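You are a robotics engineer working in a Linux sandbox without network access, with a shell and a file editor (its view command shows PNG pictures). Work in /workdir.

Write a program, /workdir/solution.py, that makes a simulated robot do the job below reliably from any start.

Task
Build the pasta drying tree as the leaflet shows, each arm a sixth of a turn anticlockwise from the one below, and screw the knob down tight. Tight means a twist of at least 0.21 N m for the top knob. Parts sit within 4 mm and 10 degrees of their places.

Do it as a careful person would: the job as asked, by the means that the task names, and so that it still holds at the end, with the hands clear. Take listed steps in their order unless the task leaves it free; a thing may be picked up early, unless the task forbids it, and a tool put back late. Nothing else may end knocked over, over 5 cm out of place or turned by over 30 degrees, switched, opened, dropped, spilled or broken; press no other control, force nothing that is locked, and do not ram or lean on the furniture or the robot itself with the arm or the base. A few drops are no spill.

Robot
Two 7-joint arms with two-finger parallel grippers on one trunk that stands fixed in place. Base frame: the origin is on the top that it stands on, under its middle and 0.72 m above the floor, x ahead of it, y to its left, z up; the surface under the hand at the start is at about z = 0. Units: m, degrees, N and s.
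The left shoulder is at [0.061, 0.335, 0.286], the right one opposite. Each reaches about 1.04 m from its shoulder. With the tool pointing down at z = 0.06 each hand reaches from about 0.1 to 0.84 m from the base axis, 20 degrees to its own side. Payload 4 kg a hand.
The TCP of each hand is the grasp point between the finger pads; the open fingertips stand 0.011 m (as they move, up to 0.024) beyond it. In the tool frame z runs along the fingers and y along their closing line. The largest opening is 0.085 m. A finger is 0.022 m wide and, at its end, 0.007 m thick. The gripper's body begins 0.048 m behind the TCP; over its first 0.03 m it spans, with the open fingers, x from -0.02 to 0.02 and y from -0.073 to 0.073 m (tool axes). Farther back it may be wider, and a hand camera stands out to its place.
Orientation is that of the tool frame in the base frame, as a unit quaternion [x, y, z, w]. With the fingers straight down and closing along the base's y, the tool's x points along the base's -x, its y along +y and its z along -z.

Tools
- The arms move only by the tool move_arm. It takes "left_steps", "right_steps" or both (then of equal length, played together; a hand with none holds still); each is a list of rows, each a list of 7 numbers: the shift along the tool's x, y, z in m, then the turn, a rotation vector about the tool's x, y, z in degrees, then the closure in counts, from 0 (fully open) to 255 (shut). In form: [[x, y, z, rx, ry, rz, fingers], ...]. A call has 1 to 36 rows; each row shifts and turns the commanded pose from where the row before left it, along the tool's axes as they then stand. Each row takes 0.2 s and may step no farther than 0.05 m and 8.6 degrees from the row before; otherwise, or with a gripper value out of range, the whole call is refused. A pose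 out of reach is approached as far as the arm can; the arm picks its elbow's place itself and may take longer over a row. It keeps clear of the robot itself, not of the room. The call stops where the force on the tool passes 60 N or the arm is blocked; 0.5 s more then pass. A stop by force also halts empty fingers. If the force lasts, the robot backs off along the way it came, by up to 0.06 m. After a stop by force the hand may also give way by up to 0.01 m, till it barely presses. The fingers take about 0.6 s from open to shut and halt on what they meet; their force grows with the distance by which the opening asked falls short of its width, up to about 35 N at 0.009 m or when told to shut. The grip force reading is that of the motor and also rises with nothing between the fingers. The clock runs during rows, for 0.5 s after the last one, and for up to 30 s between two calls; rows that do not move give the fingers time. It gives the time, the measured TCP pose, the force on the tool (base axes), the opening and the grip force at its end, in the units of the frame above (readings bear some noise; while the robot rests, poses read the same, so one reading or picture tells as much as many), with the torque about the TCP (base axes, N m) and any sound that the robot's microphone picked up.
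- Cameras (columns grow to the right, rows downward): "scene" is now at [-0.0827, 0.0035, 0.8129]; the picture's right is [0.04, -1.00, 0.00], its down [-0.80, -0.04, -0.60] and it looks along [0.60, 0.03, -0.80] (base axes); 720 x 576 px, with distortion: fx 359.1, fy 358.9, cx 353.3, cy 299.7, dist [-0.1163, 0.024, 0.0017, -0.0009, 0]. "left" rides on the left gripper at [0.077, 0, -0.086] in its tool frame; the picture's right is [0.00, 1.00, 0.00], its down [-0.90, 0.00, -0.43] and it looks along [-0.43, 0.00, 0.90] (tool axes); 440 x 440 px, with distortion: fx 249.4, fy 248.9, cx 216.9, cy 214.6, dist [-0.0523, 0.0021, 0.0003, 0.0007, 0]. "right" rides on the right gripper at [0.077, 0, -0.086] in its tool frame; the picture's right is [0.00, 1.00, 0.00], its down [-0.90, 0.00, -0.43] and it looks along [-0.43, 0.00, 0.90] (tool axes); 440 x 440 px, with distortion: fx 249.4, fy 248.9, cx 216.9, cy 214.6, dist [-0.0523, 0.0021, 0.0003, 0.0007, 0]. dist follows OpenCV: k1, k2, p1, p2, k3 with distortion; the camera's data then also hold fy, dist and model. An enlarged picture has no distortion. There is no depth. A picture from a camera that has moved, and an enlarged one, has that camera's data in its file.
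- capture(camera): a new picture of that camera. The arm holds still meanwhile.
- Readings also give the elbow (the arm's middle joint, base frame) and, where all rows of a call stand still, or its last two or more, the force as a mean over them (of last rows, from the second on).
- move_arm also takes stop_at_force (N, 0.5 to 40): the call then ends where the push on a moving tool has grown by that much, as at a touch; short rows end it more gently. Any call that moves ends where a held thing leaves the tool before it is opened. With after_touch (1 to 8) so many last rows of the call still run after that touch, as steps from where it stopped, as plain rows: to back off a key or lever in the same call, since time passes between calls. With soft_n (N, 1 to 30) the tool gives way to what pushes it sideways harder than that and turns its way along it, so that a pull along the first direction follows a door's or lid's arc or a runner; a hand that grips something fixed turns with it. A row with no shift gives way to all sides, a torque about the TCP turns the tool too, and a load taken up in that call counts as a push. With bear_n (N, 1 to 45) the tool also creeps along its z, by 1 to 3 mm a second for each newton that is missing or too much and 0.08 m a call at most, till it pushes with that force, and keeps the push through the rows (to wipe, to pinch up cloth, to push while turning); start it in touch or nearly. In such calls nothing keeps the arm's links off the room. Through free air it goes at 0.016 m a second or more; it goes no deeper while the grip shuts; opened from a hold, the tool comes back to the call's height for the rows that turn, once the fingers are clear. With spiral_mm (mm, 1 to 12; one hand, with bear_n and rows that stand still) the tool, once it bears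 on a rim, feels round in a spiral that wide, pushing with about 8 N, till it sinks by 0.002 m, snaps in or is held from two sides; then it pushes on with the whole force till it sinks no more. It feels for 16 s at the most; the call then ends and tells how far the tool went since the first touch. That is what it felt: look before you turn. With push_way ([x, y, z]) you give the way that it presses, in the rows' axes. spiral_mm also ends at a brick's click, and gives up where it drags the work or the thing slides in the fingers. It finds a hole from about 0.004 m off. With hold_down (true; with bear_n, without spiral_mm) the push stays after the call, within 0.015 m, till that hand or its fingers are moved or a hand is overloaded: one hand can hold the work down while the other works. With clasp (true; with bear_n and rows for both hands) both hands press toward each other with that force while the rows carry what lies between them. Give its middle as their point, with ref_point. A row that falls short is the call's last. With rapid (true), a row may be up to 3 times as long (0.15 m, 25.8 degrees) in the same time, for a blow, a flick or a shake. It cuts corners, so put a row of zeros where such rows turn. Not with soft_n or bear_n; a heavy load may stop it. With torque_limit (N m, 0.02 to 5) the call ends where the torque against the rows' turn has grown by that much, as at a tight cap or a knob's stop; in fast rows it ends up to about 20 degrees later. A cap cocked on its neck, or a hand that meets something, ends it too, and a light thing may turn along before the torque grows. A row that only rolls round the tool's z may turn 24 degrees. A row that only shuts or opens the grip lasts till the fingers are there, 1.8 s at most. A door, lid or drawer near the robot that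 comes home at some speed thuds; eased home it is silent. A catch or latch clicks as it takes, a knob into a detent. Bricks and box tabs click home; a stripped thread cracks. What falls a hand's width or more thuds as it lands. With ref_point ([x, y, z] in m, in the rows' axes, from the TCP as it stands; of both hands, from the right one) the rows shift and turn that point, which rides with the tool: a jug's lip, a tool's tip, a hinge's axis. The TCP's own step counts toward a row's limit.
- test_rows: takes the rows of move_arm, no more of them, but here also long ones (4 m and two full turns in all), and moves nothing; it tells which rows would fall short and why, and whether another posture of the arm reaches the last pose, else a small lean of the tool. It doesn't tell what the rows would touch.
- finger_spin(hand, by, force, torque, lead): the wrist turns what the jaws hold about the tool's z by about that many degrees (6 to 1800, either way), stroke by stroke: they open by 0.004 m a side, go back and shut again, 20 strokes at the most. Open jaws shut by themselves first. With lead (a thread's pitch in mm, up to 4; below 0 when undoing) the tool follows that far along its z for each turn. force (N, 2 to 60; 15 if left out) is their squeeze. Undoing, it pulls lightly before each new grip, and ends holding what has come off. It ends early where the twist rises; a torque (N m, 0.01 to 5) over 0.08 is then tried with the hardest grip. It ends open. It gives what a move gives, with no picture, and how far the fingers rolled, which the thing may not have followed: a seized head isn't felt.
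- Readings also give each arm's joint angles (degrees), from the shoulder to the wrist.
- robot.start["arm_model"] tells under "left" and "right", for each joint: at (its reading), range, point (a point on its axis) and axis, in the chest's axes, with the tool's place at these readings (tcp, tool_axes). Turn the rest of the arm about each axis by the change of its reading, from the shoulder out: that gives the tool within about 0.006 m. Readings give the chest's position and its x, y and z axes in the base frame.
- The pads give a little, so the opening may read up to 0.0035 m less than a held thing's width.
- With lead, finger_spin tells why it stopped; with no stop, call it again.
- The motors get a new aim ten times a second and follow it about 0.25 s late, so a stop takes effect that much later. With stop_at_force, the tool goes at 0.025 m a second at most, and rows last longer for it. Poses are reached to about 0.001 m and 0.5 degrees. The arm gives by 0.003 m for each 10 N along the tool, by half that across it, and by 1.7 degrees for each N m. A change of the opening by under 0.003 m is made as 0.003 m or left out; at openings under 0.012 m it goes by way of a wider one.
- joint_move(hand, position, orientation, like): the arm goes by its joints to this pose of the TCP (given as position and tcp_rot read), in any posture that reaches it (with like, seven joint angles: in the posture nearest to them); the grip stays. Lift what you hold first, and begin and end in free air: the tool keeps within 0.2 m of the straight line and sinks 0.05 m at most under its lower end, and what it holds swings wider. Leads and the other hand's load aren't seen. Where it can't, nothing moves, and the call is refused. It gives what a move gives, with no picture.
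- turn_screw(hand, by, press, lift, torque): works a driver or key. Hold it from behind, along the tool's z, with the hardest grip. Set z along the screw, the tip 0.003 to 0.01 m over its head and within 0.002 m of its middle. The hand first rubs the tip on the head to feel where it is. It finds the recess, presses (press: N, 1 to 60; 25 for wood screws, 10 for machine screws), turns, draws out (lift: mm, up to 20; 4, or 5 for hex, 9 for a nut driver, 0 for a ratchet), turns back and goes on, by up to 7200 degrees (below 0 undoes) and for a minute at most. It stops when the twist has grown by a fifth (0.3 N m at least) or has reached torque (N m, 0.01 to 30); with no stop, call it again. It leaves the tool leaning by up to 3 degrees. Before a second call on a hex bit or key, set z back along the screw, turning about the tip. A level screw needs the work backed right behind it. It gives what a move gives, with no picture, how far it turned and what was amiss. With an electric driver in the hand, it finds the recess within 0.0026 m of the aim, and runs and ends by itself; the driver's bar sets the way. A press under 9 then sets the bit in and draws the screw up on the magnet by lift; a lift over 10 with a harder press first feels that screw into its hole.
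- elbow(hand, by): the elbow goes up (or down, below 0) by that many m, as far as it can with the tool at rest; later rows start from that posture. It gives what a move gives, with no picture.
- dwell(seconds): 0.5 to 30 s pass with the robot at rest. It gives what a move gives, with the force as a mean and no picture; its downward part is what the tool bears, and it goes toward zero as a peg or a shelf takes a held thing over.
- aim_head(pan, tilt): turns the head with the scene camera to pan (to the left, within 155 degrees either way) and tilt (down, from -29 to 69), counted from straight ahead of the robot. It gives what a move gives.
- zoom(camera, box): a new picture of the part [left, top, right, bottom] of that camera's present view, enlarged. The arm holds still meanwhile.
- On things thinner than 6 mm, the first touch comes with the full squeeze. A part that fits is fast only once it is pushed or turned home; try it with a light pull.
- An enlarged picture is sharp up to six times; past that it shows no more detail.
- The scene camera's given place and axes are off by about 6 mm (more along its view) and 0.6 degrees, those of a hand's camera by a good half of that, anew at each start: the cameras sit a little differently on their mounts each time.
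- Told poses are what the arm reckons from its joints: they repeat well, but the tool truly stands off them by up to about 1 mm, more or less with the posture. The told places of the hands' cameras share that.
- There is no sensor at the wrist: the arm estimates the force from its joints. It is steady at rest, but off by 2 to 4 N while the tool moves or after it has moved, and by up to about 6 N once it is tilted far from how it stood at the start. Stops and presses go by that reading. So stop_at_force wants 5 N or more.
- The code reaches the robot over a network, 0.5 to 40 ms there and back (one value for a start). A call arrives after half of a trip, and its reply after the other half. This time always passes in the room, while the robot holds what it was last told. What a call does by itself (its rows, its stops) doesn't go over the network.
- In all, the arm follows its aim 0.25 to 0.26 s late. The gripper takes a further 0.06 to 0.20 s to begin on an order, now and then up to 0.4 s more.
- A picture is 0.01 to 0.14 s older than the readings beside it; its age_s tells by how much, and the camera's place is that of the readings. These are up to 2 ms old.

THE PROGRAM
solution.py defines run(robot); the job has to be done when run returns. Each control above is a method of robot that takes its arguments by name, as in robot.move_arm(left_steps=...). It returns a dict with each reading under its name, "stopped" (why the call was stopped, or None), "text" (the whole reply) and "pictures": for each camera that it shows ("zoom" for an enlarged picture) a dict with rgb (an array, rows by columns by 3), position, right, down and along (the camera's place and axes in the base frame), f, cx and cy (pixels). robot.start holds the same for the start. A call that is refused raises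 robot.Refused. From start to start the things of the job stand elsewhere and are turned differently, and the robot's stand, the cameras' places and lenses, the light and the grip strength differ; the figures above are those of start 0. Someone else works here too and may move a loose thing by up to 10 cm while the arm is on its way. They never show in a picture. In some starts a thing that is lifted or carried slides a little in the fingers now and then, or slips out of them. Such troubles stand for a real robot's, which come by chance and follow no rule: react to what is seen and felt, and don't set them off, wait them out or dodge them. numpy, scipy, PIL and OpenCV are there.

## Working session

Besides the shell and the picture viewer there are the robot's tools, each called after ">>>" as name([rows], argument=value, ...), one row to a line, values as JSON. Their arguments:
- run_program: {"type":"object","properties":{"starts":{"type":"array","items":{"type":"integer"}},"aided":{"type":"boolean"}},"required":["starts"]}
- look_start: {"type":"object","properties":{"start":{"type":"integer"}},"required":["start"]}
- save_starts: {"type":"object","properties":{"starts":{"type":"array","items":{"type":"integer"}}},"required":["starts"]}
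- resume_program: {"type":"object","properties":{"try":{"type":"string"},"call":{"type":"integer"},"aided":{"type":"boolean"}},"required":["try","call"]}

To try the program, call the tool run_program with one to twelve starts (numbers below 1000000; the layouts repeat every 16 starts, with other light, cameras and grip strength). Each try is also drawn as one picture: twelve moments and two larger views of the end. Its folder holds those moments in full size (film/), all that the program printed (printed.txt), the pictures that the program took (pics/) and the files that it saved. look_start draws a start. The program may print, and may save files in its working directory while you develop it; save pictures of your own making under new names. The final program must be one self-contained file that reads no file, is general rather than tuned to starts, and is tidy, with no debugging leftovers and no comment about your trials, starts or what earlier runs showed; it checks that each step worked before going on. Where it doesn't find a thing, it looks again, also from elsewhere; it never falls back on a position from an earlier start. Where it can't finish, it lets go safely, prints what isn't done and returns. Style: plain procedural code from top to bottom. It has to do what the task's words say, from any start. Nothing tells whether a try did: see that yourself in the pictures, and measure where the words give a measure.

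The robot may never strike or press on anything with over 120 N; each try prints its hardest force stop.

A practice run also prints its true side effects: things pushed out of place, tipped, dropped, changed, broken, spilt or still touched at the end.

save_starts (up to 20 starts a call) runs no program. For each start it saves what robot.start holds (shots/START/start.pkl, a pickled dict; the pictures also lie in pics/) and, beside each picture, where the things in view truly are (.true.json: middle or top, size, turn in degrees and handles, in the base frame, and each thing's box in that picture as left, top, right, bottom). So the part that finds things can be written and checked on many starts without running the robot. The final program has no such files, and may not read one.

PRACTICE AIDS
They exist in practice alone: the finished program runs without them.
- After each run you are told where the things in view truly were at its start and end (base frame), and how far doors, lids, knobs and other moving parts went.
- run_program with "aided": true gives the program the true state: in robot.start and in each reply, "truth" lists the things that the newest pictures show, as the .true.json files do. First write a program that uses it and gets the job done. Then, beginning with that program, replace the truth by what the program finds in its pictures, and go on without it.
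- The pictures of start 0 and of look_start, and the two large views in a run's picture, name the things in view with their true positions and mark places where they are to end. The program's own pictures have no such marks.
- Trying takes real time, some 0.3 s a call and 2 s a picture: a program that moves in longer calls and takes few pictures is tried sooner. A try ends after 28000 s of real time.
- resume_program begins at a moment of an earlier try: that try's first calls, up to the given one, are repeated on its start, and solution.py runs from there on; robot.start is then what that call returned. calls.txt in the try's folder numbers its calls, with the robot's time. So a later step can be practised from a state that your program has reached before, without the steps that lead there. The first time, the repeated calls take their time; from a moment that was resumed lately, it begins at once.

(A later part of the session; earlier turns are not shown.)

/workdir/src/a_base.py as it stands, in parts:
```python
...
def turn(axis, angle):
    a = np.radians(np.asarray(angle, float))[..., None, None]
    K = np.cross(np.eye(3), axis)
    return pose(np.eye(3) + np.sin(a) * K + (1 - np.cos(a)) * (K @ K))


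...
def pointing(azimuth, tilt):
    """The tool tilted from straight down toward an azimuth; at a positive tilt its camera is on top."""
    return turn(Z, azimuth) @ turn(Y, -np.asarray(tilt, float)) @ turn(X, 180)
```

```bash
cd /workdir && ls -la . src runs && cat build.sh && cat src/a_base.py src/b_shapes.py
```

```text
.:
total 100
drwxr-xr-x  8 agent agent  4096 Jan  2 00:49 .
drwxr-xr-x 22 root  root   4096 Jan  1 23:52 ..
-rwxr-xr-x  1 agent agent   121 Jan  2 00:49 build.sh
-rw-r--r--  1 agent agent   875 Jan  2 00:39 grid.py
-rw-r--r--  1 agent agent   827 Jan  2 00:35 lm.py
-rw-r--r--  1 agent agent  1262 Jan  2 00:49 lv.py
-rw-r--r--  1 agent agent  5119 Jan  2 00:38 meas.py
-rw-r--r--  1 agent agent   428 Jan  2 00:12 mont.py
drwxr-xr-x  2 agent agent  4096 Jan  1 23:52 pics
drwxr-xr-x  7 agent agent  4096 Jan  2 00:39 runs
drwxr-xr-x 18 agent agent  4096 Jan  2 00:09 shots
-rw-r--r--  1 agent agent 37996 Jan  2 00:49 solution.py
drwxr-xr-x  2 agent agent  4096 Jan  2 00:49 src
drwxr-xr-x  3 agent agent  4096 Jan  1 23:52 start0
drwxr-xr-x  2 agent agent  4096 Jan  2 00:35 tmp

runs:
total 28
drwxr-xr-x 7 agent agent 4096 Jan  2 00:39 .
drwxr-xr-x 8 agent agent 4096 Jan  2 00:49 ..
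drwxr-xr-x 4 agent agent 4096 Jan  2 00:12 002_start0
drwxr-xr-x 4 agent agent 4096 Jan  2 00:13 003_start0
drwxr-xr-x 4 agent agent 4096 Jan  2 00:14 004_start0
drwxr-xr-x 4 agent agent 4096 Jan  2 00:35 005_start0
drwxr-xr-x 4 agent agent 4096 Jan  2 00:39 006_start0

src:
total 76
drwxr-xr-x 2 agent agent  4096 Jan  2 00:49 .
drwxr-xr-x 8 agent agent  4096 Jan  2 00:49 ..
-rw-r--r-- 1 agent agent  2877 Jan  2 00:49 a_base.py
-rw-r--r-- 1 agent agent  5080 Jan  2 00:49 b_shapes.py
-rw-r--r-- 1 agent agent  5559 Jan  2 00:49 c_kin.py
-rw-r--r-- 1 agent agent  3310 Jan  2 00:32 d0.py
-rw-r--r-- 1 agent agent 10533 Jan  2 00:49 d_plan.py
-rw-r--r-- 1 agent agent  1535 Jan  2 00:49 dev.py
-rw-r--r-- 1 agent agent   619 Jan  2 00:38 e1.py
-rw-r--r-- 1 agent agent  3840 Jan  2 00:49 e2.py
-rw-r--r-- 1 agent agent  8572 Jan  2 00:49 e_vision.py
-rw-r--r-- 1 agent agent  2577 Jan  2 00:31 k0.py
-rw-r--r-- 1 agent agent  3915 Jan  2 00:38 v0.py
#!/bin/bash
cd /workdir; cat src/a_base.py src/b_shapes.py src/c_kin.py src/d_plan.py src/e_vision.py "$@" > solution.py
"""Builds the pasta drying tree: column, spindle, six arms with spacer rings between them, knob.

Poses are 4 x 4 matrices in the base frame. Lengths are in m and angles in degrees, but for the
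outlines of parts and hands, which are in mm. A part's z is its axis, upward in the finished tree;
its x points to a corner of its hexagon, which on a drying arm is the way of the rod.
"""
import cv2
import numpy as np
from numpy.linalg import inv, norm
from scipy.optimize import least_squares
from scipy.spatial.distance import cdist
from scipy.spatial.transform import Rotation

X, Y, Z = np.eye(3)
HANDS = ("left", "right")
OTHER = {"left": "right", "right": "left"}

now = {}      # the robot and its latest readings
arms = {}     # for each hand: its arm's geometry, its camera, its grip and what it holds
world = {}    # the mats, the leaflet, the foot, the loose parts and the parts built in


class Setback(Exception):
    """A step did not work and has to be tried afresh."""


# ---------------------------------------------------------------- geometry

def unit(v):
    return v / np.maximum(norm(v, axis=-1, keepdims=True), 1e-12)


def wrap(angle, period=360):
    return (angle + period / 2) % period - period / 2


def grid(*values):
    """All combinations of the values, as one flat array for each."""
    return [v.ravel() for v in np.meshgrid(*values, indexing="ij")]


def pose(rotation=np.eye(3), place=(0, 0, 0)):
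    rotation, place = np.asarray(rotation, float), np.asarray(place, float)
    T = np.zeros(np.broadcast_shapes(rotation.shape[:-2], place.shape[:-1]) + (4, 4))
    T[..., :3, :3], T[..., :3, 3], T[..., 3, 3] = rotation, place, 1
    return T


def shift(x=0.0, y=0.0, z=0.0):
    return pose(place=np.stack(np.broadcast_arrays(x, y, z), -1))


def turn(axis, angle):
    a = np.radians(np.asarray(angle, float))[..., None, None]
    K = np.cross(np.eye(3), axis)
    return pose(np.eye(3) + np.sin(a) * K + (1 - np.cos(a)) * (K @ K))


def nudge(x):
    """The pose for a shift x[:3] and a rotation vector x[3:] in radians."""
    return pose(Rotation.from_rotvec(x[3:]).as_matrix(), x[:3])


def carry(T, points):
    return points @ np.swapaxes(T[..., :3, :3], -1, -2) + T[..., None, :3, 3]


def heading(T):
    return np.degrees(np.arctan2(T[..., 1, 0], T[..., 0, 0]))


def lean(T):
    return np.degrees(np.arccos(np.clip(T[..., 2, 2], -1, 1)))


def apart(A, B):
    """The distance and the angle between two poses."""
    angle = np.degrees(Rotation.from_matrix(A[:3, :3].T @ B[:3, :3]).magnitude())
    return norm(A[:3, 3] - B[:3, 3]), angle


def upright(place, angle):
    return pose(place=place) @ turn(Z, angle)


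def pointing(azimuth, tilt):
    """The tool tilted from straight down toward an azimuth; at a positive tilt its camera is on top."""
    return turn(Z, azimuth) @ turn(Y, -np.asarray(tilt, float)) @ turn(X, 180)


# ---------------------------------------------------------------- the shapes of the parts

def lathe(profile, sides=60, at=np.eye(4)):
    """A round or hexagonal surface from (radius, height) pairs; a profile that runs down is a hole.

    The first and the last stretch of the profile only give the faces that adjoin the surface.
    Each sample of its edges has a point, a direction and the normals of the two faces there.
    """
    r, z = np.array(profile, float).T / 1000
    half = np.pi / sides
    a = np.arange(sides) * 2 * half
    to_corner = np.stack([np.cos(a), np.sin(a), 0 * a], 1) / (np.cos(half) if sides == 6 else 1)
    to_face = np.stack([np.cos(a + half), np.sin(a + half), 0 * a], 1)
    corner = r[:, None, None] * to_corner + z[:, None, None] * Z
    normal = unit(np.diff(z)[:, None, None] * to_face - np.diff(r)[:, None, None] * Z)
    lines = [(corner[i], np.roll(corner[i], -1, 0), normal[i - 1], normal[i]) for i in range(1, len(r) - 1)]
    lines += [(corner[i], corner[i + 1], np.roll(normal[i], 1, 0), normal[i])
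              for i in range(1, len(r) - 2) if z[i] != z[i + 1]]
    samples = []
    for p, q, one, two in lines:
        length = norm(q[0] - p[0])
        count = max(1, round(length / (0.0012 if length < 0.03 else 0.0024)))
        samples += [np.stack([p + (k + 0.5) / count * (q - p), unit(q - p), one, two]) for k in range(count)]
    edges = np.concatenate(samples, 1) @ at[:3, :3].T
    edges[0] += at[:3, 3]
    hole = z[-1] < z[0]
    order = slice(-2, 0, -1) if hole else slice(1, -1)
    return dict(edges=edges, r=r[order], z=z[order], sides=sides, back=inv(at), hole=hole)


def hex_hole(radius, top, bottom, through=False):
    return lathe([(radius + 1, top), (radius, top), (radius, bottom), (radius + 1 if through else 0, bottom)], 6)


def hex_peg(radius):
    return lathe([(0, -26), (radius - 1.3, -26), (radius, -23), (radius, 0), (radius + 1, 0)], 6)


KNOB_CAP = [(11 + 5 * np.cos(a), 33 + 5 * np.sin(a)) for a in np.radians(np.arange(0, 91, 18))]
SHAPES = {
    "foot": [lathe([(20, -27.5), (19, -27.5), (19, -0.8), (18.2, 0), (0, 0)]), hex_hole(8.25, 0, -27)],
    "column": [lathe([(0, 0), (15, 0), (15, 114.2), (14.2, 115), (0, 115)]), hex_peg(8), hex_hole(6.25, 115, 88)],
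    "spindle": [lathe([(0, 0), (13, 0), (13, 4), (0, 4)]), hex_peg(6),
                lathe([(7, 4), (6, 4), (6, 158.3), (2.8, 166), (0, 166)], 6),
                lathe([(0, 166), (2.85, 166), (2.85, 174), (2.1, 175), (0, 175)], 18)],
    "arm": [lathe([(0, -7), (13.2, -7), (14, -6.2), (14, 6.2), (13.2, 7), (0, 7)]), hex_hole(6.35, 7, -7, True),
            lathe([(5, 12), (5, 13), (5, 147.5), (6.8, 149), (6.8, 157.5), (6.4, 158.9), (5.5, 159.7), (4.3, 160),
                   (0, 160)], 30, turn(Y, 90))],
    "ring": [lathe([(0, -7), (12.5, -7), (12.5, 7), (0, 7)]), lathe([(9, 7), (8.5, 7), (8.5, -7), (9, -7)], 48)],
    "knob": [lathe([(0, 0), (12.5, 0), (12.5, 24), (16, 24)] + KNOB_CAP + [(0, 38)])],
}
WIDTH = {"column": 0.030, "spindle": 0.012, "arm": 0.028, "ring": 0.025, "knob": 0.032}
SOCKET_TOP = 0.053    # the height of the foot's socket, where the column's shoulder rests
STEPS = ([("column", 0.0), ("spindle", 0.115)]
         + [("ring" if k % 2 else "arm", 0.126 + 0.014 * k) for k in range(11)]
         + [("knob", 0.273)])    # the leaflet's order, with each part's height over the socket


def inside(shape, points):
    solid = np.zeros(points.shape[:-1], bool)
    for s in shape:
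        x, y, z = np.moveaxis(carry(s["back"], points), -1, 0)
        r = np.maximum(abs(y), abs(y) / 2 + 0.866 * abs(x)) if s["sides"] == 6 else np.hypot(x, y)
        skin = -1e-4 if s["hole"] else 1e-4
        within = (r < np.interp(z, s["z"], s["r"]) - skin) & (z > s["z"][0] + skin) & (z < s["z"][-1] - skin)
        solid = solid & ~within if s["hole"] else solid | within
    return solid


def balls(points, radius):
    points = np.reshape(points, (-1, 3))
    return np.column_stack([points, np.broadcast_to(radius, len(points))])


def chain(start, end, radius, pitch):
    count = int(norm(np.subtract(end, start)) / pitch) + 2
    return balls(np.linspace(start, end, count), radius)


def hoop(radius, height, thickness, count):
    a = np.arange(count) * 2 * np.pi / count
    return balls(np.stack([radius * np.cos(a), radius * np.sin(a), height + 0 * a], 1), thickness)


BULK = {    # each part as balls (x, y, z, radius), for keeping clear of it
    "foot": np.vstack([hoop(0.068, -0.04, 0.014, 24), hoop(0.04, -0.04, 0.016, 12), hoop(0.008, -0.01, 0.013, 6)]),
    "column": np.vstack([chain(0.008 * Z, 0.107 * Z, 0.016, 0.012), chain(-0.02 * Z, 0 * Z, 0.009, 0.01)]),
    "spindle": np.vstack([chain(-0.021 * Z, 0.169 * Z, 0.0072, 0.007), hoop(0.009, 0.002, 0.0045, 8)]),
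    "arm": np.vstack([hoop(0.007, 0, 0.008, 6), chain(0.018 * X, 0.154 * X, 0.0065, 0.009)]),
    "ring": hoop(0.006, 0, 0.0078, 8),
    "knob": np.vstack([chain(0.009 * Z, 0.02 * Z, 0.0135, 0.01), hoop(0.008, 0.031, 0.0088, 8)]),
}


def bulk(kind, T):
    return balls(carry(T, BULK[kind][:, :3]), BULK[kind][:, 3])
```

```bash
cd /workdir && cat src/c_kin.py src/d_plan.py
```

```text
# ---------------------------------------------------------------- the robot's body

CAMERA = pose(np.array([[0, 1, 0], [-0.9026, 0, -0.4305], [-0.4305, 0, 0.9026]]).T, (0.077, 0, -0.086))
SHUT = 0.0
OPEN = 0.085


def note(reply):
    if "left_position" in reply:
        now["readings"] = reply
    return reply


def tool(hand):
    readings = now["readings"]
    return pose(Rotation.from_quat(readings[hand + "_tcp_rot"]).as_matrix(), readings[hand + "_position"])


def joints(hand):
    return np.array(now["readings"][hand + "_joint angles"])


def opening(hand):
    return now["readings"][hand + "_finger_gap"]


def learn_arms(start):
    """Works out each arm's axes and tool with all of its joints at zero."""
    for hand in HANDS:
        model = start["arm_model"][hand]
        T = pose(np.array(start["chest axes"]).T, start["chest position"])
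        points, axes = [], []
        for angle, point, axis in zip(model["at"], np.array(model["point"]), unit(np.array(model["axis"]))):
            points.append(T[:3, :3] @ point + T[:3, 3])
            axes.append(T[:3, :3] @ axis)
            T = T @ pose(place=point) @ turn(axis, -angle) @ pose(place=-point)
        arms[hand] = dict(points=np.array(points), axes=np.array(axes), limits=np.array(model["range"]),
                          tool=T @ pose(np.array(model["tool_axes"]).T, model["tcp"]),
                          mount=np.eye(4), asked=OPEN, load=None)


def forward(hand, q):
    """The tool's pose and the places of shoulder, elbow and wrist for joint angles q."""
    arm, T, places = arms[hand], np.eye(4), []
    for i, (point, axis) in enumerate(zip(arm["points"], arm["axes"])):
        if i % 2:
            places.append(T[..., :3, :3] @ point + T[..., :3, 3])
        T = T @ (pose(place=point) @ turn(axis, q[..., i]) @ pose(place=-point))
    return T @ arm["tool"], np.stack(places, -2)


def euler_zyz(R, sign):
    return np.degrees([np.arctan2(sign * R[..., 1, 2], sign * R[..., 0, 2]),
                       sign * np.arccos(np.clip(R[..., 2, 2], -1, 1)),
                       np.arctan2(sign * R[..., 2, 1], -sign * R[..., 2, 0])])


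def inverse(hand, T, swivel, flip):
    """Joint angles for a tool pose, with the elbow swivelled from straight up and the wrist bent one way."""
    arm = arms[hand]
    heights = arm["points"][:, 2]
    upper, fore = heights[3] - heights[1], heights[5] - heights[3]
    shoulder = np.array([*arm["points"][0, :2], heights[1]])
    reach = T[..., :3, 3] - (arm["tool"][2, 3] - heights[5]) * T[..., :3, 2] - shoulder
    length, way = norm(reach, axis=-1, keepdims=True), unit(reach)
    side = unit(np.cross(Z, way))
    angle = np.radians(swivel)[..., None]
    out = np.cross(way, side) * np.cos(angle) + side * np.sin(angle)
    cosine = np.clip((upper ** 2 + length ** 2 - fore ** 2) / (2 * upper * length), -1, 1)
    along, hinge = cosine * way + np.sqrt(1 - cosine ** 2) * out, np.cross(out, way)
    R = np.stack([np.cross(hinge, along), hinge, along], -1)
    bend = np.degrees(np.arccos(np.clip((length[..., 0] ** 2 - upper ** 2 - fore ** 2) / (2 * upper * fore), -1, 1)))
    first = euler_zyz(R, np.where((along * way)[..., :2].sum(-1) < 0, -1, 1))
    wrist = np.swapaxes(R @ turn(Y, bend)[..., :3, :3], -1, -2) @ T[..., :3, :3] @ arm["tool"][:3, :3].T
    q = np.stack(np.broadcast_arrays(*first, bend, *euler_zyz(wrist, flip)), -1)
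    return q * np.round(arm["axes"][:, 1] + arm["axes"][:, 2])


def spare(hand, q):
    """How far the joint nearest to an end of its range is from it."""
    low, high = arms[hand]["limits"].T
    return np.minimum(q - low, high - q).min(-1)


def fingertip(gap):
    """How far the fingertips stand beyond the TCP at an opening."""
    return np.sqrt(0.05715 ** 2 - (gap / 2 - 0.0049) ** 2) - 0.032


def hand_boxes(gap):
    """The hand in its tool frame as rounded boxes: middles, half sizes and radii."""
    w, tip = 500 * gap, 1000 * fingertip(gap)
    finger = [(-11, 11, w, w + 7, tip - 38, tip, 0),
              (-8, 8, w + 7, w + 14, tip - 38, tip - 7, 0),
              (-14, 14, w, w + 30, tip - 60, tip - 40, 1),
              (-19, 19, w, 66, -60, tip - 58, 1)]
    body = [(-19, 19, -74, 74, -100, -50, 2),
            (0, 0, 0, 0, -260, -132, 42),
            (-55, -30, -18, 18, -124, -84, 3),
            (81, 81, -6, 6, -100, -100, 21),
            (30, 70, -10, 10, -125, -105, 3),
            (30, 80, -46, 46, -184, -152, 5)]
    boxes = np.array(finger + [(a, b, -d, -c, e, f, r) for a, b, c, d, e, f, r in finger] + body) / 1000
    low, high = boxes[:, 0:6:2], boxes[:, 1:6:2]
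    return (low + high) / 2, (high - low) / 2, boxes[:, 6]


def hand_balls(gap, pitch):
    """Balls over the hand's boxes, no farther apart than pitch."""
    found = []
    for middle, half, radius in zip(*hand_boxes(gap)):
        steps = [np.linspace(-h, h, int(np.ceil(2 * h / pitch)) + 1) for h in half]
        found.append(balls(middle + np.stack(grid(*steps), 1), radius))
    return np.vstack(found)


LINK_RADII = np.array([0.065] * 8 + [0.055] * 5 + [0.06])


def link_points(places):
    shoulder, elbow, wrist = np.moveaxis(places[..., None, :, :], -2, 0)
    upper, fore = np.linspace(0, 1, 8)[:, None], np.linspace(0, 1, 7)[1:, None]
    return np.concatenate([shoulder + upper * (elbow - shoulder), elbow + fore * (wrist - elbow)], -2)


def arm_balls(hand, q, gap):
    T, places = forward(hand, q)
    body = hand_balls(gap, 0.025)
    return np.vstack([balls(link_points(places), LINK_RADII), balls(carry(T, body[:, :3]), body[:, 3] + 0.004)])


# ---------------------------------------------------------------- keeping clear

MAT_HALF = np.array([0.14, 0.13])
MAT_TOP = 0.008
SWIVELS, FLIPS = grid(np.arange(-75.0, 76, 15), [1, -1])


def over_mat(points):
    """How far inside the nearest mat's edge points lie; below zero outside."""
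    depth = np.full(points.shape[:-1], -1.0)
    for T in world["mats"]:
        local = (points - T[:3, 3]) @ T[:3, :2]
        depth = np.maximum(depth, (MAT_HALF - abs(local)).min(-1))
    return depth


def ground(points):
    """The height to stay above: table and mats, and room for furniture behind and beside the work."""
    beyond = (points[..., 0] < -0.1) | (abs(points[..., 1] - world["middle"][1]) > 0.8)
    return np.where(beyond, 0.25, np.where(over_mat(points) > -0.002, MAT_TOP, 0.0))


def obstacles(without=None, tree=True):
    """All that stands on the table, as balls."""
    parts = [p for p in world["loose"] + (world["built"] if tree else []) if p is not without]
    return np.vstack([world["fixed"]] + [bulk(p["kind"], p["pose"]) for p in parts])


def body_of(hand):
    """An arm as it stands now, with what it holds, as balls."""
    found, load = [arm_balls(hand, joints(hand), opening(hand))], arms[hand]["load"]
    if load:
        found.append(bulk(load["kind"], tool(hand) @ load["held"]))
    return np.vstack(found)


def load_of(hand):
    load = arms[hand]["load"]
    return bulk(load["kind"], load["held"]) if load else None


def hand_room(T, gap, things, load=None):
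    """The free room round the hand, and round its load, at each of the tool poses T."""
    middle, half, radius = hand_boxes(gap)
    probes = hand_balls(gap, 1.0)
    if load is not None:
        probes = np.vstack([probes, load])
    points = carry(T, probes[:, :3])
    room = (points[..., 2] - probes[:, 3] - ground(points)).min(-1)
    for i, local in enumerate(carry(inv(T), things[:, :3])):
        near = norm(local + 0.1 * Z, axis=1) < 0.27 + things[:, 3]
        if room[i] > 0 and near.any():
            local, size = local[near], things[near, 3:]
            out = np.maximum(abs(local[:, None] - middle) - half, 0)
            room[i] = min(room[i], (np.sqrt((out * out).sum(2)) - radius - size).min())
            if load is not None:
                room[i] = min(room[i], (cdist(local, load[:, :3]) - load[:, 3] - size).min())
    return room


def link_room(hand, places, things):
    """The free room round upper arm and forearm."""
    points = link_points(places)[..., 2:, :]
    room = (points[..., 2] - LINK_RADII[2:] - np.maximum(ground(points), 0.045)).min(-1)
    own = norm(things[:, :2] - arms[hand]["points"][0, :2], axis=1) < 0.002
    tall = things[(things[:, 2] + things[:, 3] > 0.045) & ~own]
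    gaps = (cdist(points.reshape(-1, 3), tall[:, :3]) - tall[:, 3]).min(1).reshape(points.shape[:-1])
    return np.minimum(room, (gaps - LINK_RADII[2:]).min(-1))


def postures(hand, paths):
    """Joint angles for each path of tool poses in each posture, and how awkward they are."""
    q = inverse(hand, paths[:, None], SWIVELS[:, None], FLIPS[:, None])
    least = spare(hand, q).min(-1)
    straight = abs(q[..., 5]).min(-1)
    jump = abs(np.diff(q, axis=2)).max(axis=(2, 3), initial=0)
    cost = (np.maximum(28 - least, 0) / 8) ** 2 + (np.maximum(25 - straight, 0) / 8) ** 2 + (SWIVELS / 40) ** 2
    return q, np.where((least > 6) & (straight > 6) & (jump < 50), cost, np.inf)


def options(hand, paths, gap, things, margin, load=None, start=None):
    """For each path, the best posture in which the arm keeps clear, and its cost (inf for none).

    The hand has to keep a margin at each pose of the path; the way from start adds to the cost.
    """
    q, cost = postures(hand, paths)
    if start is not None:
        cost = cost + abs(q[:, :, 0] - start).max(-1) / 70
    for i in np.flatnonzero(np.isfinite(cost).any(1)):
        if (hand_room(paths[i], gap, things, load) < margin).any():
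            cost[i] = np.inf
            continue
        some = np.flatnonzero(np.isfinite(cost[i]))
        room = link_room(hand, forward(hand, q[i, some])[1], things).min(1)
        cost[i, some] += np.where(room > 0.01, np.maximum(0.05 - room, 0) * 60, np.inf)
    best = cost.argmin(1)
    rows = np.arange(len(paths))
    return q[rows, best], cost[rows, best]


def exact(hand, q, T):
    """The joint angles near q that put the tool at T."""
    def error(x):
        miss = inv(T) @ forward(hand, x)[0]
        return np.concatenate([miss[:3, 3], 0.2 * Rotation.from_matrix(miss[:3, :3]).as_rotvec(), 2e-5 * (x - q)])
    return least_squares(error, q, max_nfev=8).x


def way_room(hand, a, b, things):
    """The free room at close steps along the straight way in joint angles from a to b."""
    sweep = abs(b - a) @ [0.8, 0.8, 0.6, 0.6, 0.4, 0.4, 0.15]
    T, places = forward(hand, np.linspace(a, b, int(np.radians(sweep) / 0.025) + 2))
    return np.minimum(link_room(hand, places, things) + 0.01, hand_room(T, opening(hand), things, load_of(hand)))


def find_way(hand, goal, things):
    """Joint angles to pass on the way to goal, found by growing a tree from each end; None if none."""
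    start = joints(hand)
    ends = min(way_room(hand, q, q, things).min() for q in (start, goal))
    margin = min(0.02, ends - 0.003)

    def clear(a, b):
        return way_room(hand, a, b, things).min() >= margin

    if clear(start, goal):
        return [start, goal]
    random = np.random.default_rng(0)
    low, high = arms[hand]["limits"].T
    trees = [[[start]], [[goal]]]
    for trial in range(400):
        share = random.uniform()
        spread = np.array([30, 25, 30, 25, 30, 30, 30]) * min(0.5 + trial / 60, 2)
        via = start + share * (goal - start) + random.normal(size=7) * spread + [0, -12, 0, -8, 0, 0, 0]
        via = np.clip(via, low + 10, high - 10)
        if way_room(hand, via, via, things).min() < margin + 0.01:
            continue
        reached = []
        for tree in trees:
            nearest = min(tree, key=lambda way: norm(way[-1] - via))
            if clear(nearest[-1], via):
                tree.append(nearest + [via])
                reached.append(tree[-1])
        if len(reached) == 2:
            way, short = reached[0] + reached[1][-2::-1], [start]
            i = 0
            while i < len(way) - 1:
                i = next(j for j in range(len(way) - 1, i, -1) if j == i + 1 or clear(way[i], way[j]))
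                short.append(way[i])
            return short
    return None


# ---------------------------------------------------------------- moving

def counts(gap):
    return float(np.clip(255 * (1 - gap / OPEN), 0, 255))


def set_fingers(hand, gap):
    arms[hand]["asked"] = gap
    note(now["robot"].move_arm(**{hand + "_steps": [[0] * 6 + [counts(gap)]]}))


def glide(hand, goal, step=0.04, **how):
    """Moves the tool straight to goal; tells why the move was stopped, if it was."""
    start = tool(hand)
    R, way = start[:3, :3], goal[:3, 3] - start[:3, 3]
    spin = Rotation.from_matrix(R.T @ goal[:3, :3]).as_rotvec()
    count = int(np.clip(np.ceil(max(norm(way) / step, np.degrees(norm(spin)) / 7)), 1, 36))
    rows = []
    for _ in range(count):
        rows.append([*(R.T @ way / count).tolist(), *np.degrees(spin / count).tolist(), counts(arms[hand]["asked"])])
        R = R @ Rotation.from_rotvec(spin / count).as_matrix()
    return note(now["robot"].move_arm(**{hand + "_steps": rows}, **how))["stopped"]


def settle(hand, goal):
    """Moves the tool to goal through free air and corrects what it misses it by."""
    for _ in range(4):
        if glide(hand, goal):
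            raise Setback("the hand met something")
        distance, angle = apart(tool(hand), goal)
        if distance < 0.0003 and angle < 0.3:
            break


def swing(hand, a, b):
    """Goes from joint angles a to b, in pieces over which the tool's way is nearly straight."""
    T = forward(hand, np.linspace(a, b, 9))[0]
    places = T[:, :3, 3]
    bulge = norm(places - np.linspace(places[0], places[-1], 9), axis=1).max()
    if bulge > 0.12 or places[:, 2].min() < min(places[0, 2], places[-1, 2]) - 0.03:
        swing(hand, a, (a + b) / 2)
        swing(hand, (a + b) / 2, b)
        return
    try:
        reply = note(now["robot"].joint_move(hand=hand, position=places[-1].tolist(), like=b.tolist(),
                                             orientation=Rotation.from_matrix(T[-1, :3, :3]).as_quat().tolist()))
    except now["robot"].Refused as refusal:
        raise Setback(f"a move was refused ({refusal})")
    if reply["stopped"]:
        raise Setback(f"a move was stopped ({reply['stopped']})")


def make_way(hand, keep_out):
    """Moves an empty hand aside if its arm is near any of the balls keep_out."""
    def room(q):
        body = arm_balls(hand, q, opening(hand))[3:]
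        return (cdist(body[:, :3], keep_out[:, :3]) - body[:, 3:] - keep_out[:, 3]).min()

    if arms[hand]["load"] or room(joints(hand)) > 0.04:
        return
    shoulder = arms[hand]["points"][1]
    outward = np.sign(shoulder[1])
    bearing, reach, height, azimuth = grid(outward * np.arange(-20, 81, 20), [0.36, 0.48], [0.26, 0.4], [0, 90, 180, 270])
    places = turn(Z, bearing)[:, :3, 0] * reach[:, None] + shoulder * [1, 1, 0] + height[:, None] * Z
    paths = (pose(place=places) @ pointing(azimuth, 0))[:, None]
    things = np.vstack([obstacles(), body_of(OTHER[hand])])
    q, cost = options(hand, paths, opening(hand), things, 0.04, start=joints(hand))
    for i in np.argsort(cost)[:np.isfinite(cost).sum()]:
        way = find_way(hand, q[i, 0], things) if room(q[i, 0]) > 0.06 else None
        if way:
            for a, b in zip(way, way[1:]):
                swing(hand, a, b)
            return


def travel(hand, goal, q):
    """Brings the tool to goal; q holds the joint angles there and on the path that is to follow."""
    target = exact(hand, q[0], goal)
    way = find_way(hand, target, obstacles()) or [target]
    swept = [x for a, b in zip(way, way[1:]) for x in np.linspace(a, b, 6)] + list(q)
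    keep_out = [arm_balls(hand, x, opening(hand))[3:] for x in swept]
    if arms[hand]["load"]:
        keep_out += [bulk(arms[hand]["load"]["kind"], forward(hand, x)[0] @ arms[hand]["load"]["held"]) for x in swept]
    make_way(OTHER[hand], np.vstack(keep_out))
    way = find_way(hand, target, np.vstack([obstacles(), body_of(OTHER[hand])]))
    if not way:
        raise Setback("no clear way for the arm")
    for a, b in zip(way, way[1:]):
        swing(hand, a, b)
```

```bash
cd /workdir && cat src/e_vision.py src/dev.py src/e2.py lv.py
```

```text
# ---------------------------------------------------------------- pictures

def sample(image, pixels, outside=0):
    return cv2.remap(image, pixels.astype(np.float32), None, cv2.INTER_LINEAR, borderValue=(outside,) * 3)


def make_view(picture, hand=None):
    """A picture with its gradients, its camera's corrected pose and the hands that may hide things."""
    smooth = cv2.GaussianBlur(picture["rgb"].astype(np.float32), (0, 0), 1.1)
    axes = np.array([picture["right"], picture["down"], picture["along"]]).T
    told = pose(Rotation.from_matrix(axes).as_matrix(), picture["position"])
    return dict(rgb=picture["rgb"], smooth=smooth, hand=hand, told=told,
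                pose=told @ arms[hand]["mount"] if hand else told,
                f=picture["f"], centre=np.array([picture["cx"], picture["cy"]]),
                gradient=[cv2.Sobel(smooth, cv2.CV_32F, *d, scale=1 / 8) for d in ((1, 0), (0, 1))],
                hands=[(tool(h), opening(h)) for h in HANDS])


def project(view, points):
    c = carry(inv(view["pose"]), points)
    return c[..., :2] / np.maximum(c[..., 2:], 1e-3) * view["f"] + view["centre"]


def zoom(camera, box):
    picture = note(now["robot"].zoom(camera=camera, box=[int(v) for v in box]))["pictures"]["zoom"]
    return make_view(picture, camera if camera in HANDS else None)


def close_up(hand, point, radius):
    """An enlarged picture from a hand's camera of all within radius of a point."""
    lens = now["robot"].start["pictures"][hand]
    size = lens["rgb"].shape[0]
    c = carry(inv(tool(hand) @ CAMERA @ arms[hand]["mount"]), point[None])[0]
    slope = c[:2] / max(c[2], 0.02)
    middle = slope * (1 + lens["dist"][0] * min(slope @ slope, 2)) * lens["f"] + [lens["cx"], lens["cy"]]
    half = np.clip(lens["f"] * radius / max(c[2], 0.02), size / 12, size / 2 - 1)
    middle = np.clip(middle, half, size - half)
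    return zoom(hand, [*(middle - half), *(middle + half)])


def unhidden(view, points):
    """Which points are inside the picture and not behind a hand."""
    pixels = project(view, points)
    seen = ((pixels > 3) & (pixels < np.array(view["rgb"].shape[1::-1]) - 4)).all(1)
    for T, gap in view["hands"]:
        middle, half, radius = (v[:10] for v in hand_boxes(gap))
        eye = carry(inv(T), view["pose"][None, :3, 3])[0]
        ray = (carry(inv(T), points) - eye)[:, None] + 1e-9
        size = half + radius[:, None] + 0.0007
        one, two = (middle - size - eye) / ray, (middle + size - eye) / ray
        enter, leave = np.minimum(one, two).max(2), np.maximum(one, two).min(2)
        seen &= ~((enter < leave) & (enter < 1) & (enter > 0.1)).any(1)
    return seen


# ---------------------------------------------------------------- fitting shapes to edges

def outline(view, shape, T, most=500):
    """Points and directions, in the part's frame, of the edges that a view shows of a shape at T."""
    eye = (inv(T) @ view["pose"])[:3, 3]
    points, ways, one, two = np.concatenate([s["edges"] for s in shape], 1)
    sight = eye - points
    front, also = np.einsum("ij,ij->i", sight, one) > 0, np.einsum("ij,ij->i", sight, two) > 0
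    keep = np.flatnonzero((front != also) | (front & (np.einsum("ij,ij->i", one, two) < 0.92)))
    keep = keep[unhidden(view, carry(T, points[keep]))]
    keep = keep[np.linspace(0, len(keep) - 1, min(len(keep), most)).astype(int)]
    rays = points[keep, None] + unit(sight[keep])[:, None] * np.linspace(0.018, 0.22, 20)[:, None] ** 2
    keep = keep[~inside(shape, rays).any(1)]
    return points[keep], ways[keep]


def edge_normals(view, T, points, ways):
    pixels = project(view, carry(T, points))
    return pixels, unit(project(view, carry(T, points + 1e-4 * ways)) - pixels)[:, ::-1] * [1, -1]


def nearest_edges(view, pixels, normals, reach):
    """How far across each model edge the likeliest edge of the picture lies, and how clear it is."""
    steps = np.arange(-np.ceil(2 * reach) - 2, np.ceil(2 * reach) + 3)
    gx, gy = (sample(g, pixels[:, None] + steps[:, None] * normals[:, None]) for g in view["gradient"])
    nx, ny = normals.T[:, :, None, None]
    across = norm(gx * nx + gy * ny, axis=2)
    clean = np.maximum(across - norm(gx * ny - gy * nx, axis=2), 0)[:, 1:-1]
    before, here, after = across[:, :-2], across[:, 1:-1], across[:, 2:]
    strength = np.where((here > before) & (here >= after), clean ** 2 / (clean ** 2 + 2.0 ** 2), 0)
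    offset = steps[1:-1] + 0.5 * (before - after) / np.minimum(before - 2 * here + after, -1e-6)
    best = (strength * np.exp(-0.5 * (steps[1:-1] / reach) ** 2)).argmax(1)
    rows = np.arange(len(pixels))
    return offset[rows, best] * (strength[rows, best] > 0), strength[rows, best]


def fit(views, shape, T, give, prior=None, reach=4.0):
    """Refines a pose until the shape's edges lie on the pictures' edges; gives it with a score up to 1.

    give: how far the pose may stray from prior, across and along its axis (m), in tilt and spin (degrees).
    """
    prior = T if prior is None else prior
    across, along, tilt, spin = give
    stiffness = 1 / np.array([across, across, along, *np.radians([tilt, tilt, spin])]) ** 2
    score = 0.0
    for width in [*np.geomspace(reach, 1.2, 6), 1.2, 1.2]:
        off = inv(prior) @ T
        H = np.diag(stiffness)
        g = -stiffness * np.concatenate([off[:3, 3], Rotation.from_matrix(off[:3, :3]).as_rotvec()])
        hits = []
        for view in views:
            points, ways = outline(view, shape, T)
            if len(points) < 12:
                continue
            pixels, normals = edge_normals(view, T, points, ways)
            offset, strength = nearest_edges(view, pixels, normals, width)
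            M = inv(view["pose"]) @ T
            c = carry(M, points)
            slope = np.column_stack([normals, -(normals * c[:, :2]).sum(1) / c[:, 2]]) * view["f"] / c[:, 2:]
            slope = slope @ M[:3, :3]
            J = np.hstack([slope, np.cross(points, slope)])
            weight = strength / (1 + (2 * offset / width) ** 2) / width ** 2
            H += J.T @ (J * weight[:, None])
            g += J.T @ (weight * offset)
            hits.append(strength * np.exp(-0.5 * offset ** 2))
        if not hits:
            return T, 0.0
        T = T @ nudge(np.linalg.solve(H, g))
        score = np.concatenate(hits).mean()
    return T, score


def edge_maps(view, scale):
    """How clear an edge of each of eight directions is at each pixel of the picture made smaller."""
    key = ("edges", scale)
    if key not in view:
        small = cv2.resize(view["rgb"].astype(np.float32), None, fx=1 / scale, fy=1 / scale, interpolation=cv2.INTER_AREA)
        small = cv2.GaussianBlur(small, (0, 0), 0.8)
        gx, gy = (cv2.Sobel(small, cv2.CV_32F, *d, scale=1 / 8) for d in ((1, 0), (0, 1)))
        across = np.array([norm(gx * np.cos(a) + gy * np.sin(a), axis=2) for a in np.arange(8) * np.pi / 8])
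        clean = np.maximum(across - 1.5 * np.roll(across, 4, 0), 0)
        view[key] = np.array([cv2.GaussianBlur(c / (c + 4), (0, 0), 0.7) for c in clean], np.float32)
    return view[key]


def search(views, shape, guesses, radius, give, tries=4):
    """Slides each guessed pose across the first view by up to radius, then fits the best few."""
    view = views[0]
    depth = carry(inv(view["pose"]), guesses[:1, :3, 3])[0, 2]
    scale = int(np.clip(round(0.0005 * view["f"] / max(depth, 0.02)), 1, 4))
    maps = edge_maps(view, scale)
    span = int(min(radius * view["f"] / max(depth, 0.02) / scale, 120)) + 1
    maps = np.pad(maps, ((0, 0), (span, span), (span, span)))
    ranked = []
    for T in guesses:
        points, ways = outline(view, shape, T, 220)
        if len(points) < 12:
            continue
        pixels, normals = edge_normals(view, T, points, ways)
        bins = np.round(np.arctan2(normals[:, 1], normals[:, 0]) * 8 / np.pi).astype(int) % 8
        votes = np.zeros((2 * span + 1, 2 * span + 1), np.float32)
        for b, (u, v) in zip(bins, ((pixels + 0.5) / scale).astype(int)):
            votes += maps[b, v:v + 2 * span + 1, u:u + 2 * span + 1]
        v, u = np.unravel_index(votes.argmax(), votes.shape)
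        distance = carry(inv(view["pose"]) @ T, points)[:, 2].mean()
        slide = view["pose"][:3, :2] @ [u - span, v - span] * scale * distance / view["f"]
        ranked.append((votes.max() / (len(points) + 10), pose(place=slide) @ T))
    ranked.sort(key=lambda r: -r[0])
    fits = [fit(views, shape, T, give, reach=1.5 + scale) for _, T in ranked[:tries]]
    return max(fits, key=lambda f: f[1], default=(guesses[0], 0.0))


# ======== development aids
import pickle, time
np.set_printoptions(precision=4, suppress=True, linewidth=200)
LOG = []
_zoom = zoom
def zoom(camera, box):
    v = _zoom(camera, box); v['id'] = len(LOG)
    LOG.append({k: v[k] for k in ('rgb', 'hand', 'told', 'pose', 'f', 'centre', 'hands')}); LOG[-1].update(fits=[], time=now['readings']['time'], truth=now.get('truth'))
    return v
_note = note
def note(reply):
    if reply.get('truth'): now['truth'] = reply['truth']
    now['calls'] = now.get('calls', -1) + 1
    return _note(reply)
def kind_of(shape):
    return next((k for k, s in SHAPES.items() if s is shape), None)
_search = search
def search(views, shape, guesses, radius, give, tries=4):
    T, s = _search(views, shape, guesses, radius, give, tries)
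    for v in views:
        if 'id' in v: LOG[v['id']]['fits'].append(dict(kind=kind_of(shape), T=T, score=s, guesses=guesses, radius=radius, give=give, views=[w.get('id') for w in views]))
    return T, s
def say(hand, tag=''):
    r = now['readings']
    extra = [l for l in r['text'].split('\n') if not l.startswith(('left_', 'right_', 'chest', 'head', 'time', 'left joints', 'right joints'))]
    print(f"  [{now['calls']}] {r['time']}", tag, hand, r[hand + '_position'], 'F', r[hand + '_force'], 'M', r[hand + '_torque'], 'gap', r[hand + '_finger_gap'], r[hand + '_grip_force'], r['stopped'], extra or '')
def show(T):
    return '%s lean %.1f head %.1f' % ((T[:3, 3] * 1000).round(1), lean(T), heading(T))
def save():
    pickle.dump(LOG, open('log.pkl', 'wb'))
LOOSE=(0.004,0.004,10,20)
def go(hand,paths,gap,margin,load=None,things=None):
    q,c=options(hand,paths,gap,obstacles() if things is None else things,margin,load,joints(hand))
    i=c.argmin(); print('go',hand,i,c[i].round(1),np.isfinite(c).sum(),'of',len(c),q[i,0].round())
    if not np.isfinite(c[i]): raise Setback('none')
    travel(hand,paths[i,0],q[i]); return i
def stack(*Ts): return np.stack(np.broadcast_arrays(*Ts),-3).reshape(-1,len(Ts),4,4)
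def stick(hand,kind,P,G,target,tkind,zoff):
    gap=WIDTH[kind]+0.016; set_fingers(hand,gap)
    go(hand,stack(P@G@shift(z=-0.08),P@G),gap,0.001)
    v=close_up(hand,(P@shift(z=0.02))[:3,3],0.06)
    P,s=search([v],SHAPES[kind],P@turn(Z,np.arange(-20,31,10)),0.004,LOOSE); print(kind,show(P),s,P[:3,0])
    G=turn(Z,-(np.degrees(np.arctan2(P[2,0],P[2,1]))-30))@G
    settle(hand,P@G@shift(z=-0.03)); glide(hand,P@G,stop_at_force=8); say(hand,'at')
    set_fingers(hand,SHUT); say(hand,'shut')
    held=inv(tool(hand))@P; arms[hand]['load']=dict(kind=kind,held=held)
    glide(hand,shift(z=0.09)@tool(hand)); say(hand,'lift')
    v=close_up(hand,(tool(hand)@held)[:3,3],0.045)
    T,s=search([v],SHAPES[kind],tool(hand)@held@turn(Z,np.arange(-30,30,7.5)),0.004,LOOSE)
    print('held moved',show(inv(held)@inv(tool(hand))@T),s); held=inv(tool(hand))@T
    goals=target@shift(z=zoff)@turn(Z,np.arange(0,360,60))
    i=go(hand,stack(shift(z=0.055)@goals@inv(held),goals@inv(held)),WIDTH[kind],0.005)
    goal=goals[i]
    for k,h in enumerate((0.038,0.031)):
        settle(hand,shift(z=h)@goal@inv(held)); print('  miss',apart(tool(hand),shift(z=h)@goal@inv(held)))
        v=close_up(hand,(tool(hand)@held)[:3,3]-0.012*Z,0.042)
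        T,s=search([v],SHAPES[kind],tool(hand)@held@turn(Z,np.arange(-10,11,10)),0.003,LOOSE)
        print('held moved',show(inv(held)@inv(tool(hand))@T),s); held=inv(tool(hand))@T
        t2,s=search([v],SHAPES[tkind],target[None],0.003,(0.002,0.001,0.5,5)); print('target',show(t2),s)
        goal=upright((t2@shift(z=zoff))[:3,3],heading(t2)+60*i)
    settle(hand,shift(z=0.028)@goal@inv(held)); say(hand,'above')
    for h in (0.02,0.008,-0.003):
        st=glide(hand,shift(z=h)@goal@inv(held),step=0.004,stop_at_force=12); say(hand,'down'); print('   ',show(inv(goal)@tool(hand)@held))
        if st: break
    glide(hand,tool(hand)); say(hand,'zero')
    v=close_up(hand,goal[:3,3],0.04)
    set_fingers(hand,gap); say(hand,'open'); arms[hand]['load']=None
    glide(hand,tool(hand)@shift(z=-0.07)); say(hand,'back')
    v=close_up(hand,(goal@shift(z=0.04))[:3,3],0.09)
    T,s=search([v],SHAPES[kind],goal[None],0.003,LOOSE); print('placed',show(inv(goal)@T),s)
    world['built'].append(dict(kind=kind,pose=goal)); return goal
def setup(robot):
    now['robot']=robot; note(robot.start); learn_arms(robot.start)
    world.update(mats=[upright((.501,.405,0),0),upright((.536,-.191,0),-3)],middle=np.array([.5,.1,0]),loose=[],built=[])
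    lf=[chain(*carry(upright((.207,.01,0),13),np.array([[x,-.2,z],[x,.2,z]])),0.025,0.03) for x,z in zip(np.linspace(.09,-.06,9),np.linspace(.01,.25,9))]
    world['fixed']=np.vstack(lf+[chain((0.06,y,0),(0.06,y,0.3),0.06,0.05) for y in (-.33,.33)]+[chain((0,0,0),(-.08,0,.85),0.06,0.05)])
    arms['left']['mount']=nudge(np.array([.0042,.0023,-.0043,*np.radians([-.06,-.06,-.04])]))
    arms['right']['mount']=nudge(np.array([-.0008,.0014,.0026,*np.radians([.1,.03,-.03])]))
def run(robot):
  try:
    setup(robot); foot=upright((.5937,.147,.0533),99.85); world['built'].append(dict(kind='foot',pose=foot))
    lying=turn(Y,-90)@turn(Z,30)
    def G(z,depth): return shift(z=z)@pointing(150,-70)@shift(z=-depth)
    col=stick('left','column',shift(.549,.311,.023)@lying,G(0.058,0.010),foot,'foot',0)
    sp=stick('left','spindle',shift(.5745,.38,.022)@lying,G(0.062,0.012),col,'column',0.115)
  finally: save()
# view logged pictures with fits: lv.py run cols scale ids...
import sys,pickle
src=''.join(open('src/'+f).read() for f in ('a_base.py','b_shapes.py','c_kin.py','d_plan.py','e_vision.py')); exec(src)
from lm import mont
def restore(l):
    v=dict(l); sm=cv2.GaussianBlur(l['rgb'].astype(np.float32),(0,0),1.1); v['smooth']=sm
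    v['gradient']=[cv2.Sobel(sm,cv2.CV_32F,*d,scale=1/8) for d in ((1,0),(0,1))]; return v
def draw(v,kind,T,im,col=(255,0,0)):
    p,t=outline(v,SHAPES[kind],T,350)
    for u in project(v,carry(T,p)): cv2.circle(im,tuple(np.round(u*16).astype(int)),11,col,-1,cv2.LINE_AA,4)
if __name__=='__main__':
    L=pickle.load(open(sys.argv[1]+'/log.pkl','rb'))
    ids=[]
    for a in sys.argv[4:]:
        ids+=list(range(int(a.split(':')[0]),min(len(L),int(a.split(':')[1])))) if ':' in a else [int(a)%len(L)]
    ids=ids or range(len(L)); ims=[];lab=[]
    for i in ids:
        im=L[i]['rgb'].copy(); t=str(i)
        for k,f in enumerate(L[i]['fits']):
            if f['kind'] and (len(L[i]['fits'])<4 or f['score']>0.4): draw(L[i],f['kind'],f['T'],im,[(255,0,0),(0,255,0),(255,0,255)][k%3]); t+=' %s %.2f'%(f['kind'][:3],f['score'])
        ims.append(im); lab.append(t)
    mont(ims,int(sys.argv[2]),'tmp/a.png',float(sys.argv[3]),lab)
```

```bash
cd /workdir && python - <<'E'
s=open('src/e2.py').read()
s=s.replace("    G=turn(Z,-(np.degrees(np.arctan2(P[2,0],P[2,1]))-30))@G\n","    G=turn(Z,np.degrees(np.arctan2(P[2,1],P[2,0]))+30)@G\n")
s=s.replace("pointing(150,-70)","pointing(-30,-70)")
open('src/e2.py','w').write(s)
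E
./build.sh src/dev.py src/e2.py && cat shots/0/pics/*scene*.true.json | python -c "
import json,sys
for t in json.load(sys.stdin): print(t)" | head -30
```

```text
time_s
things
```

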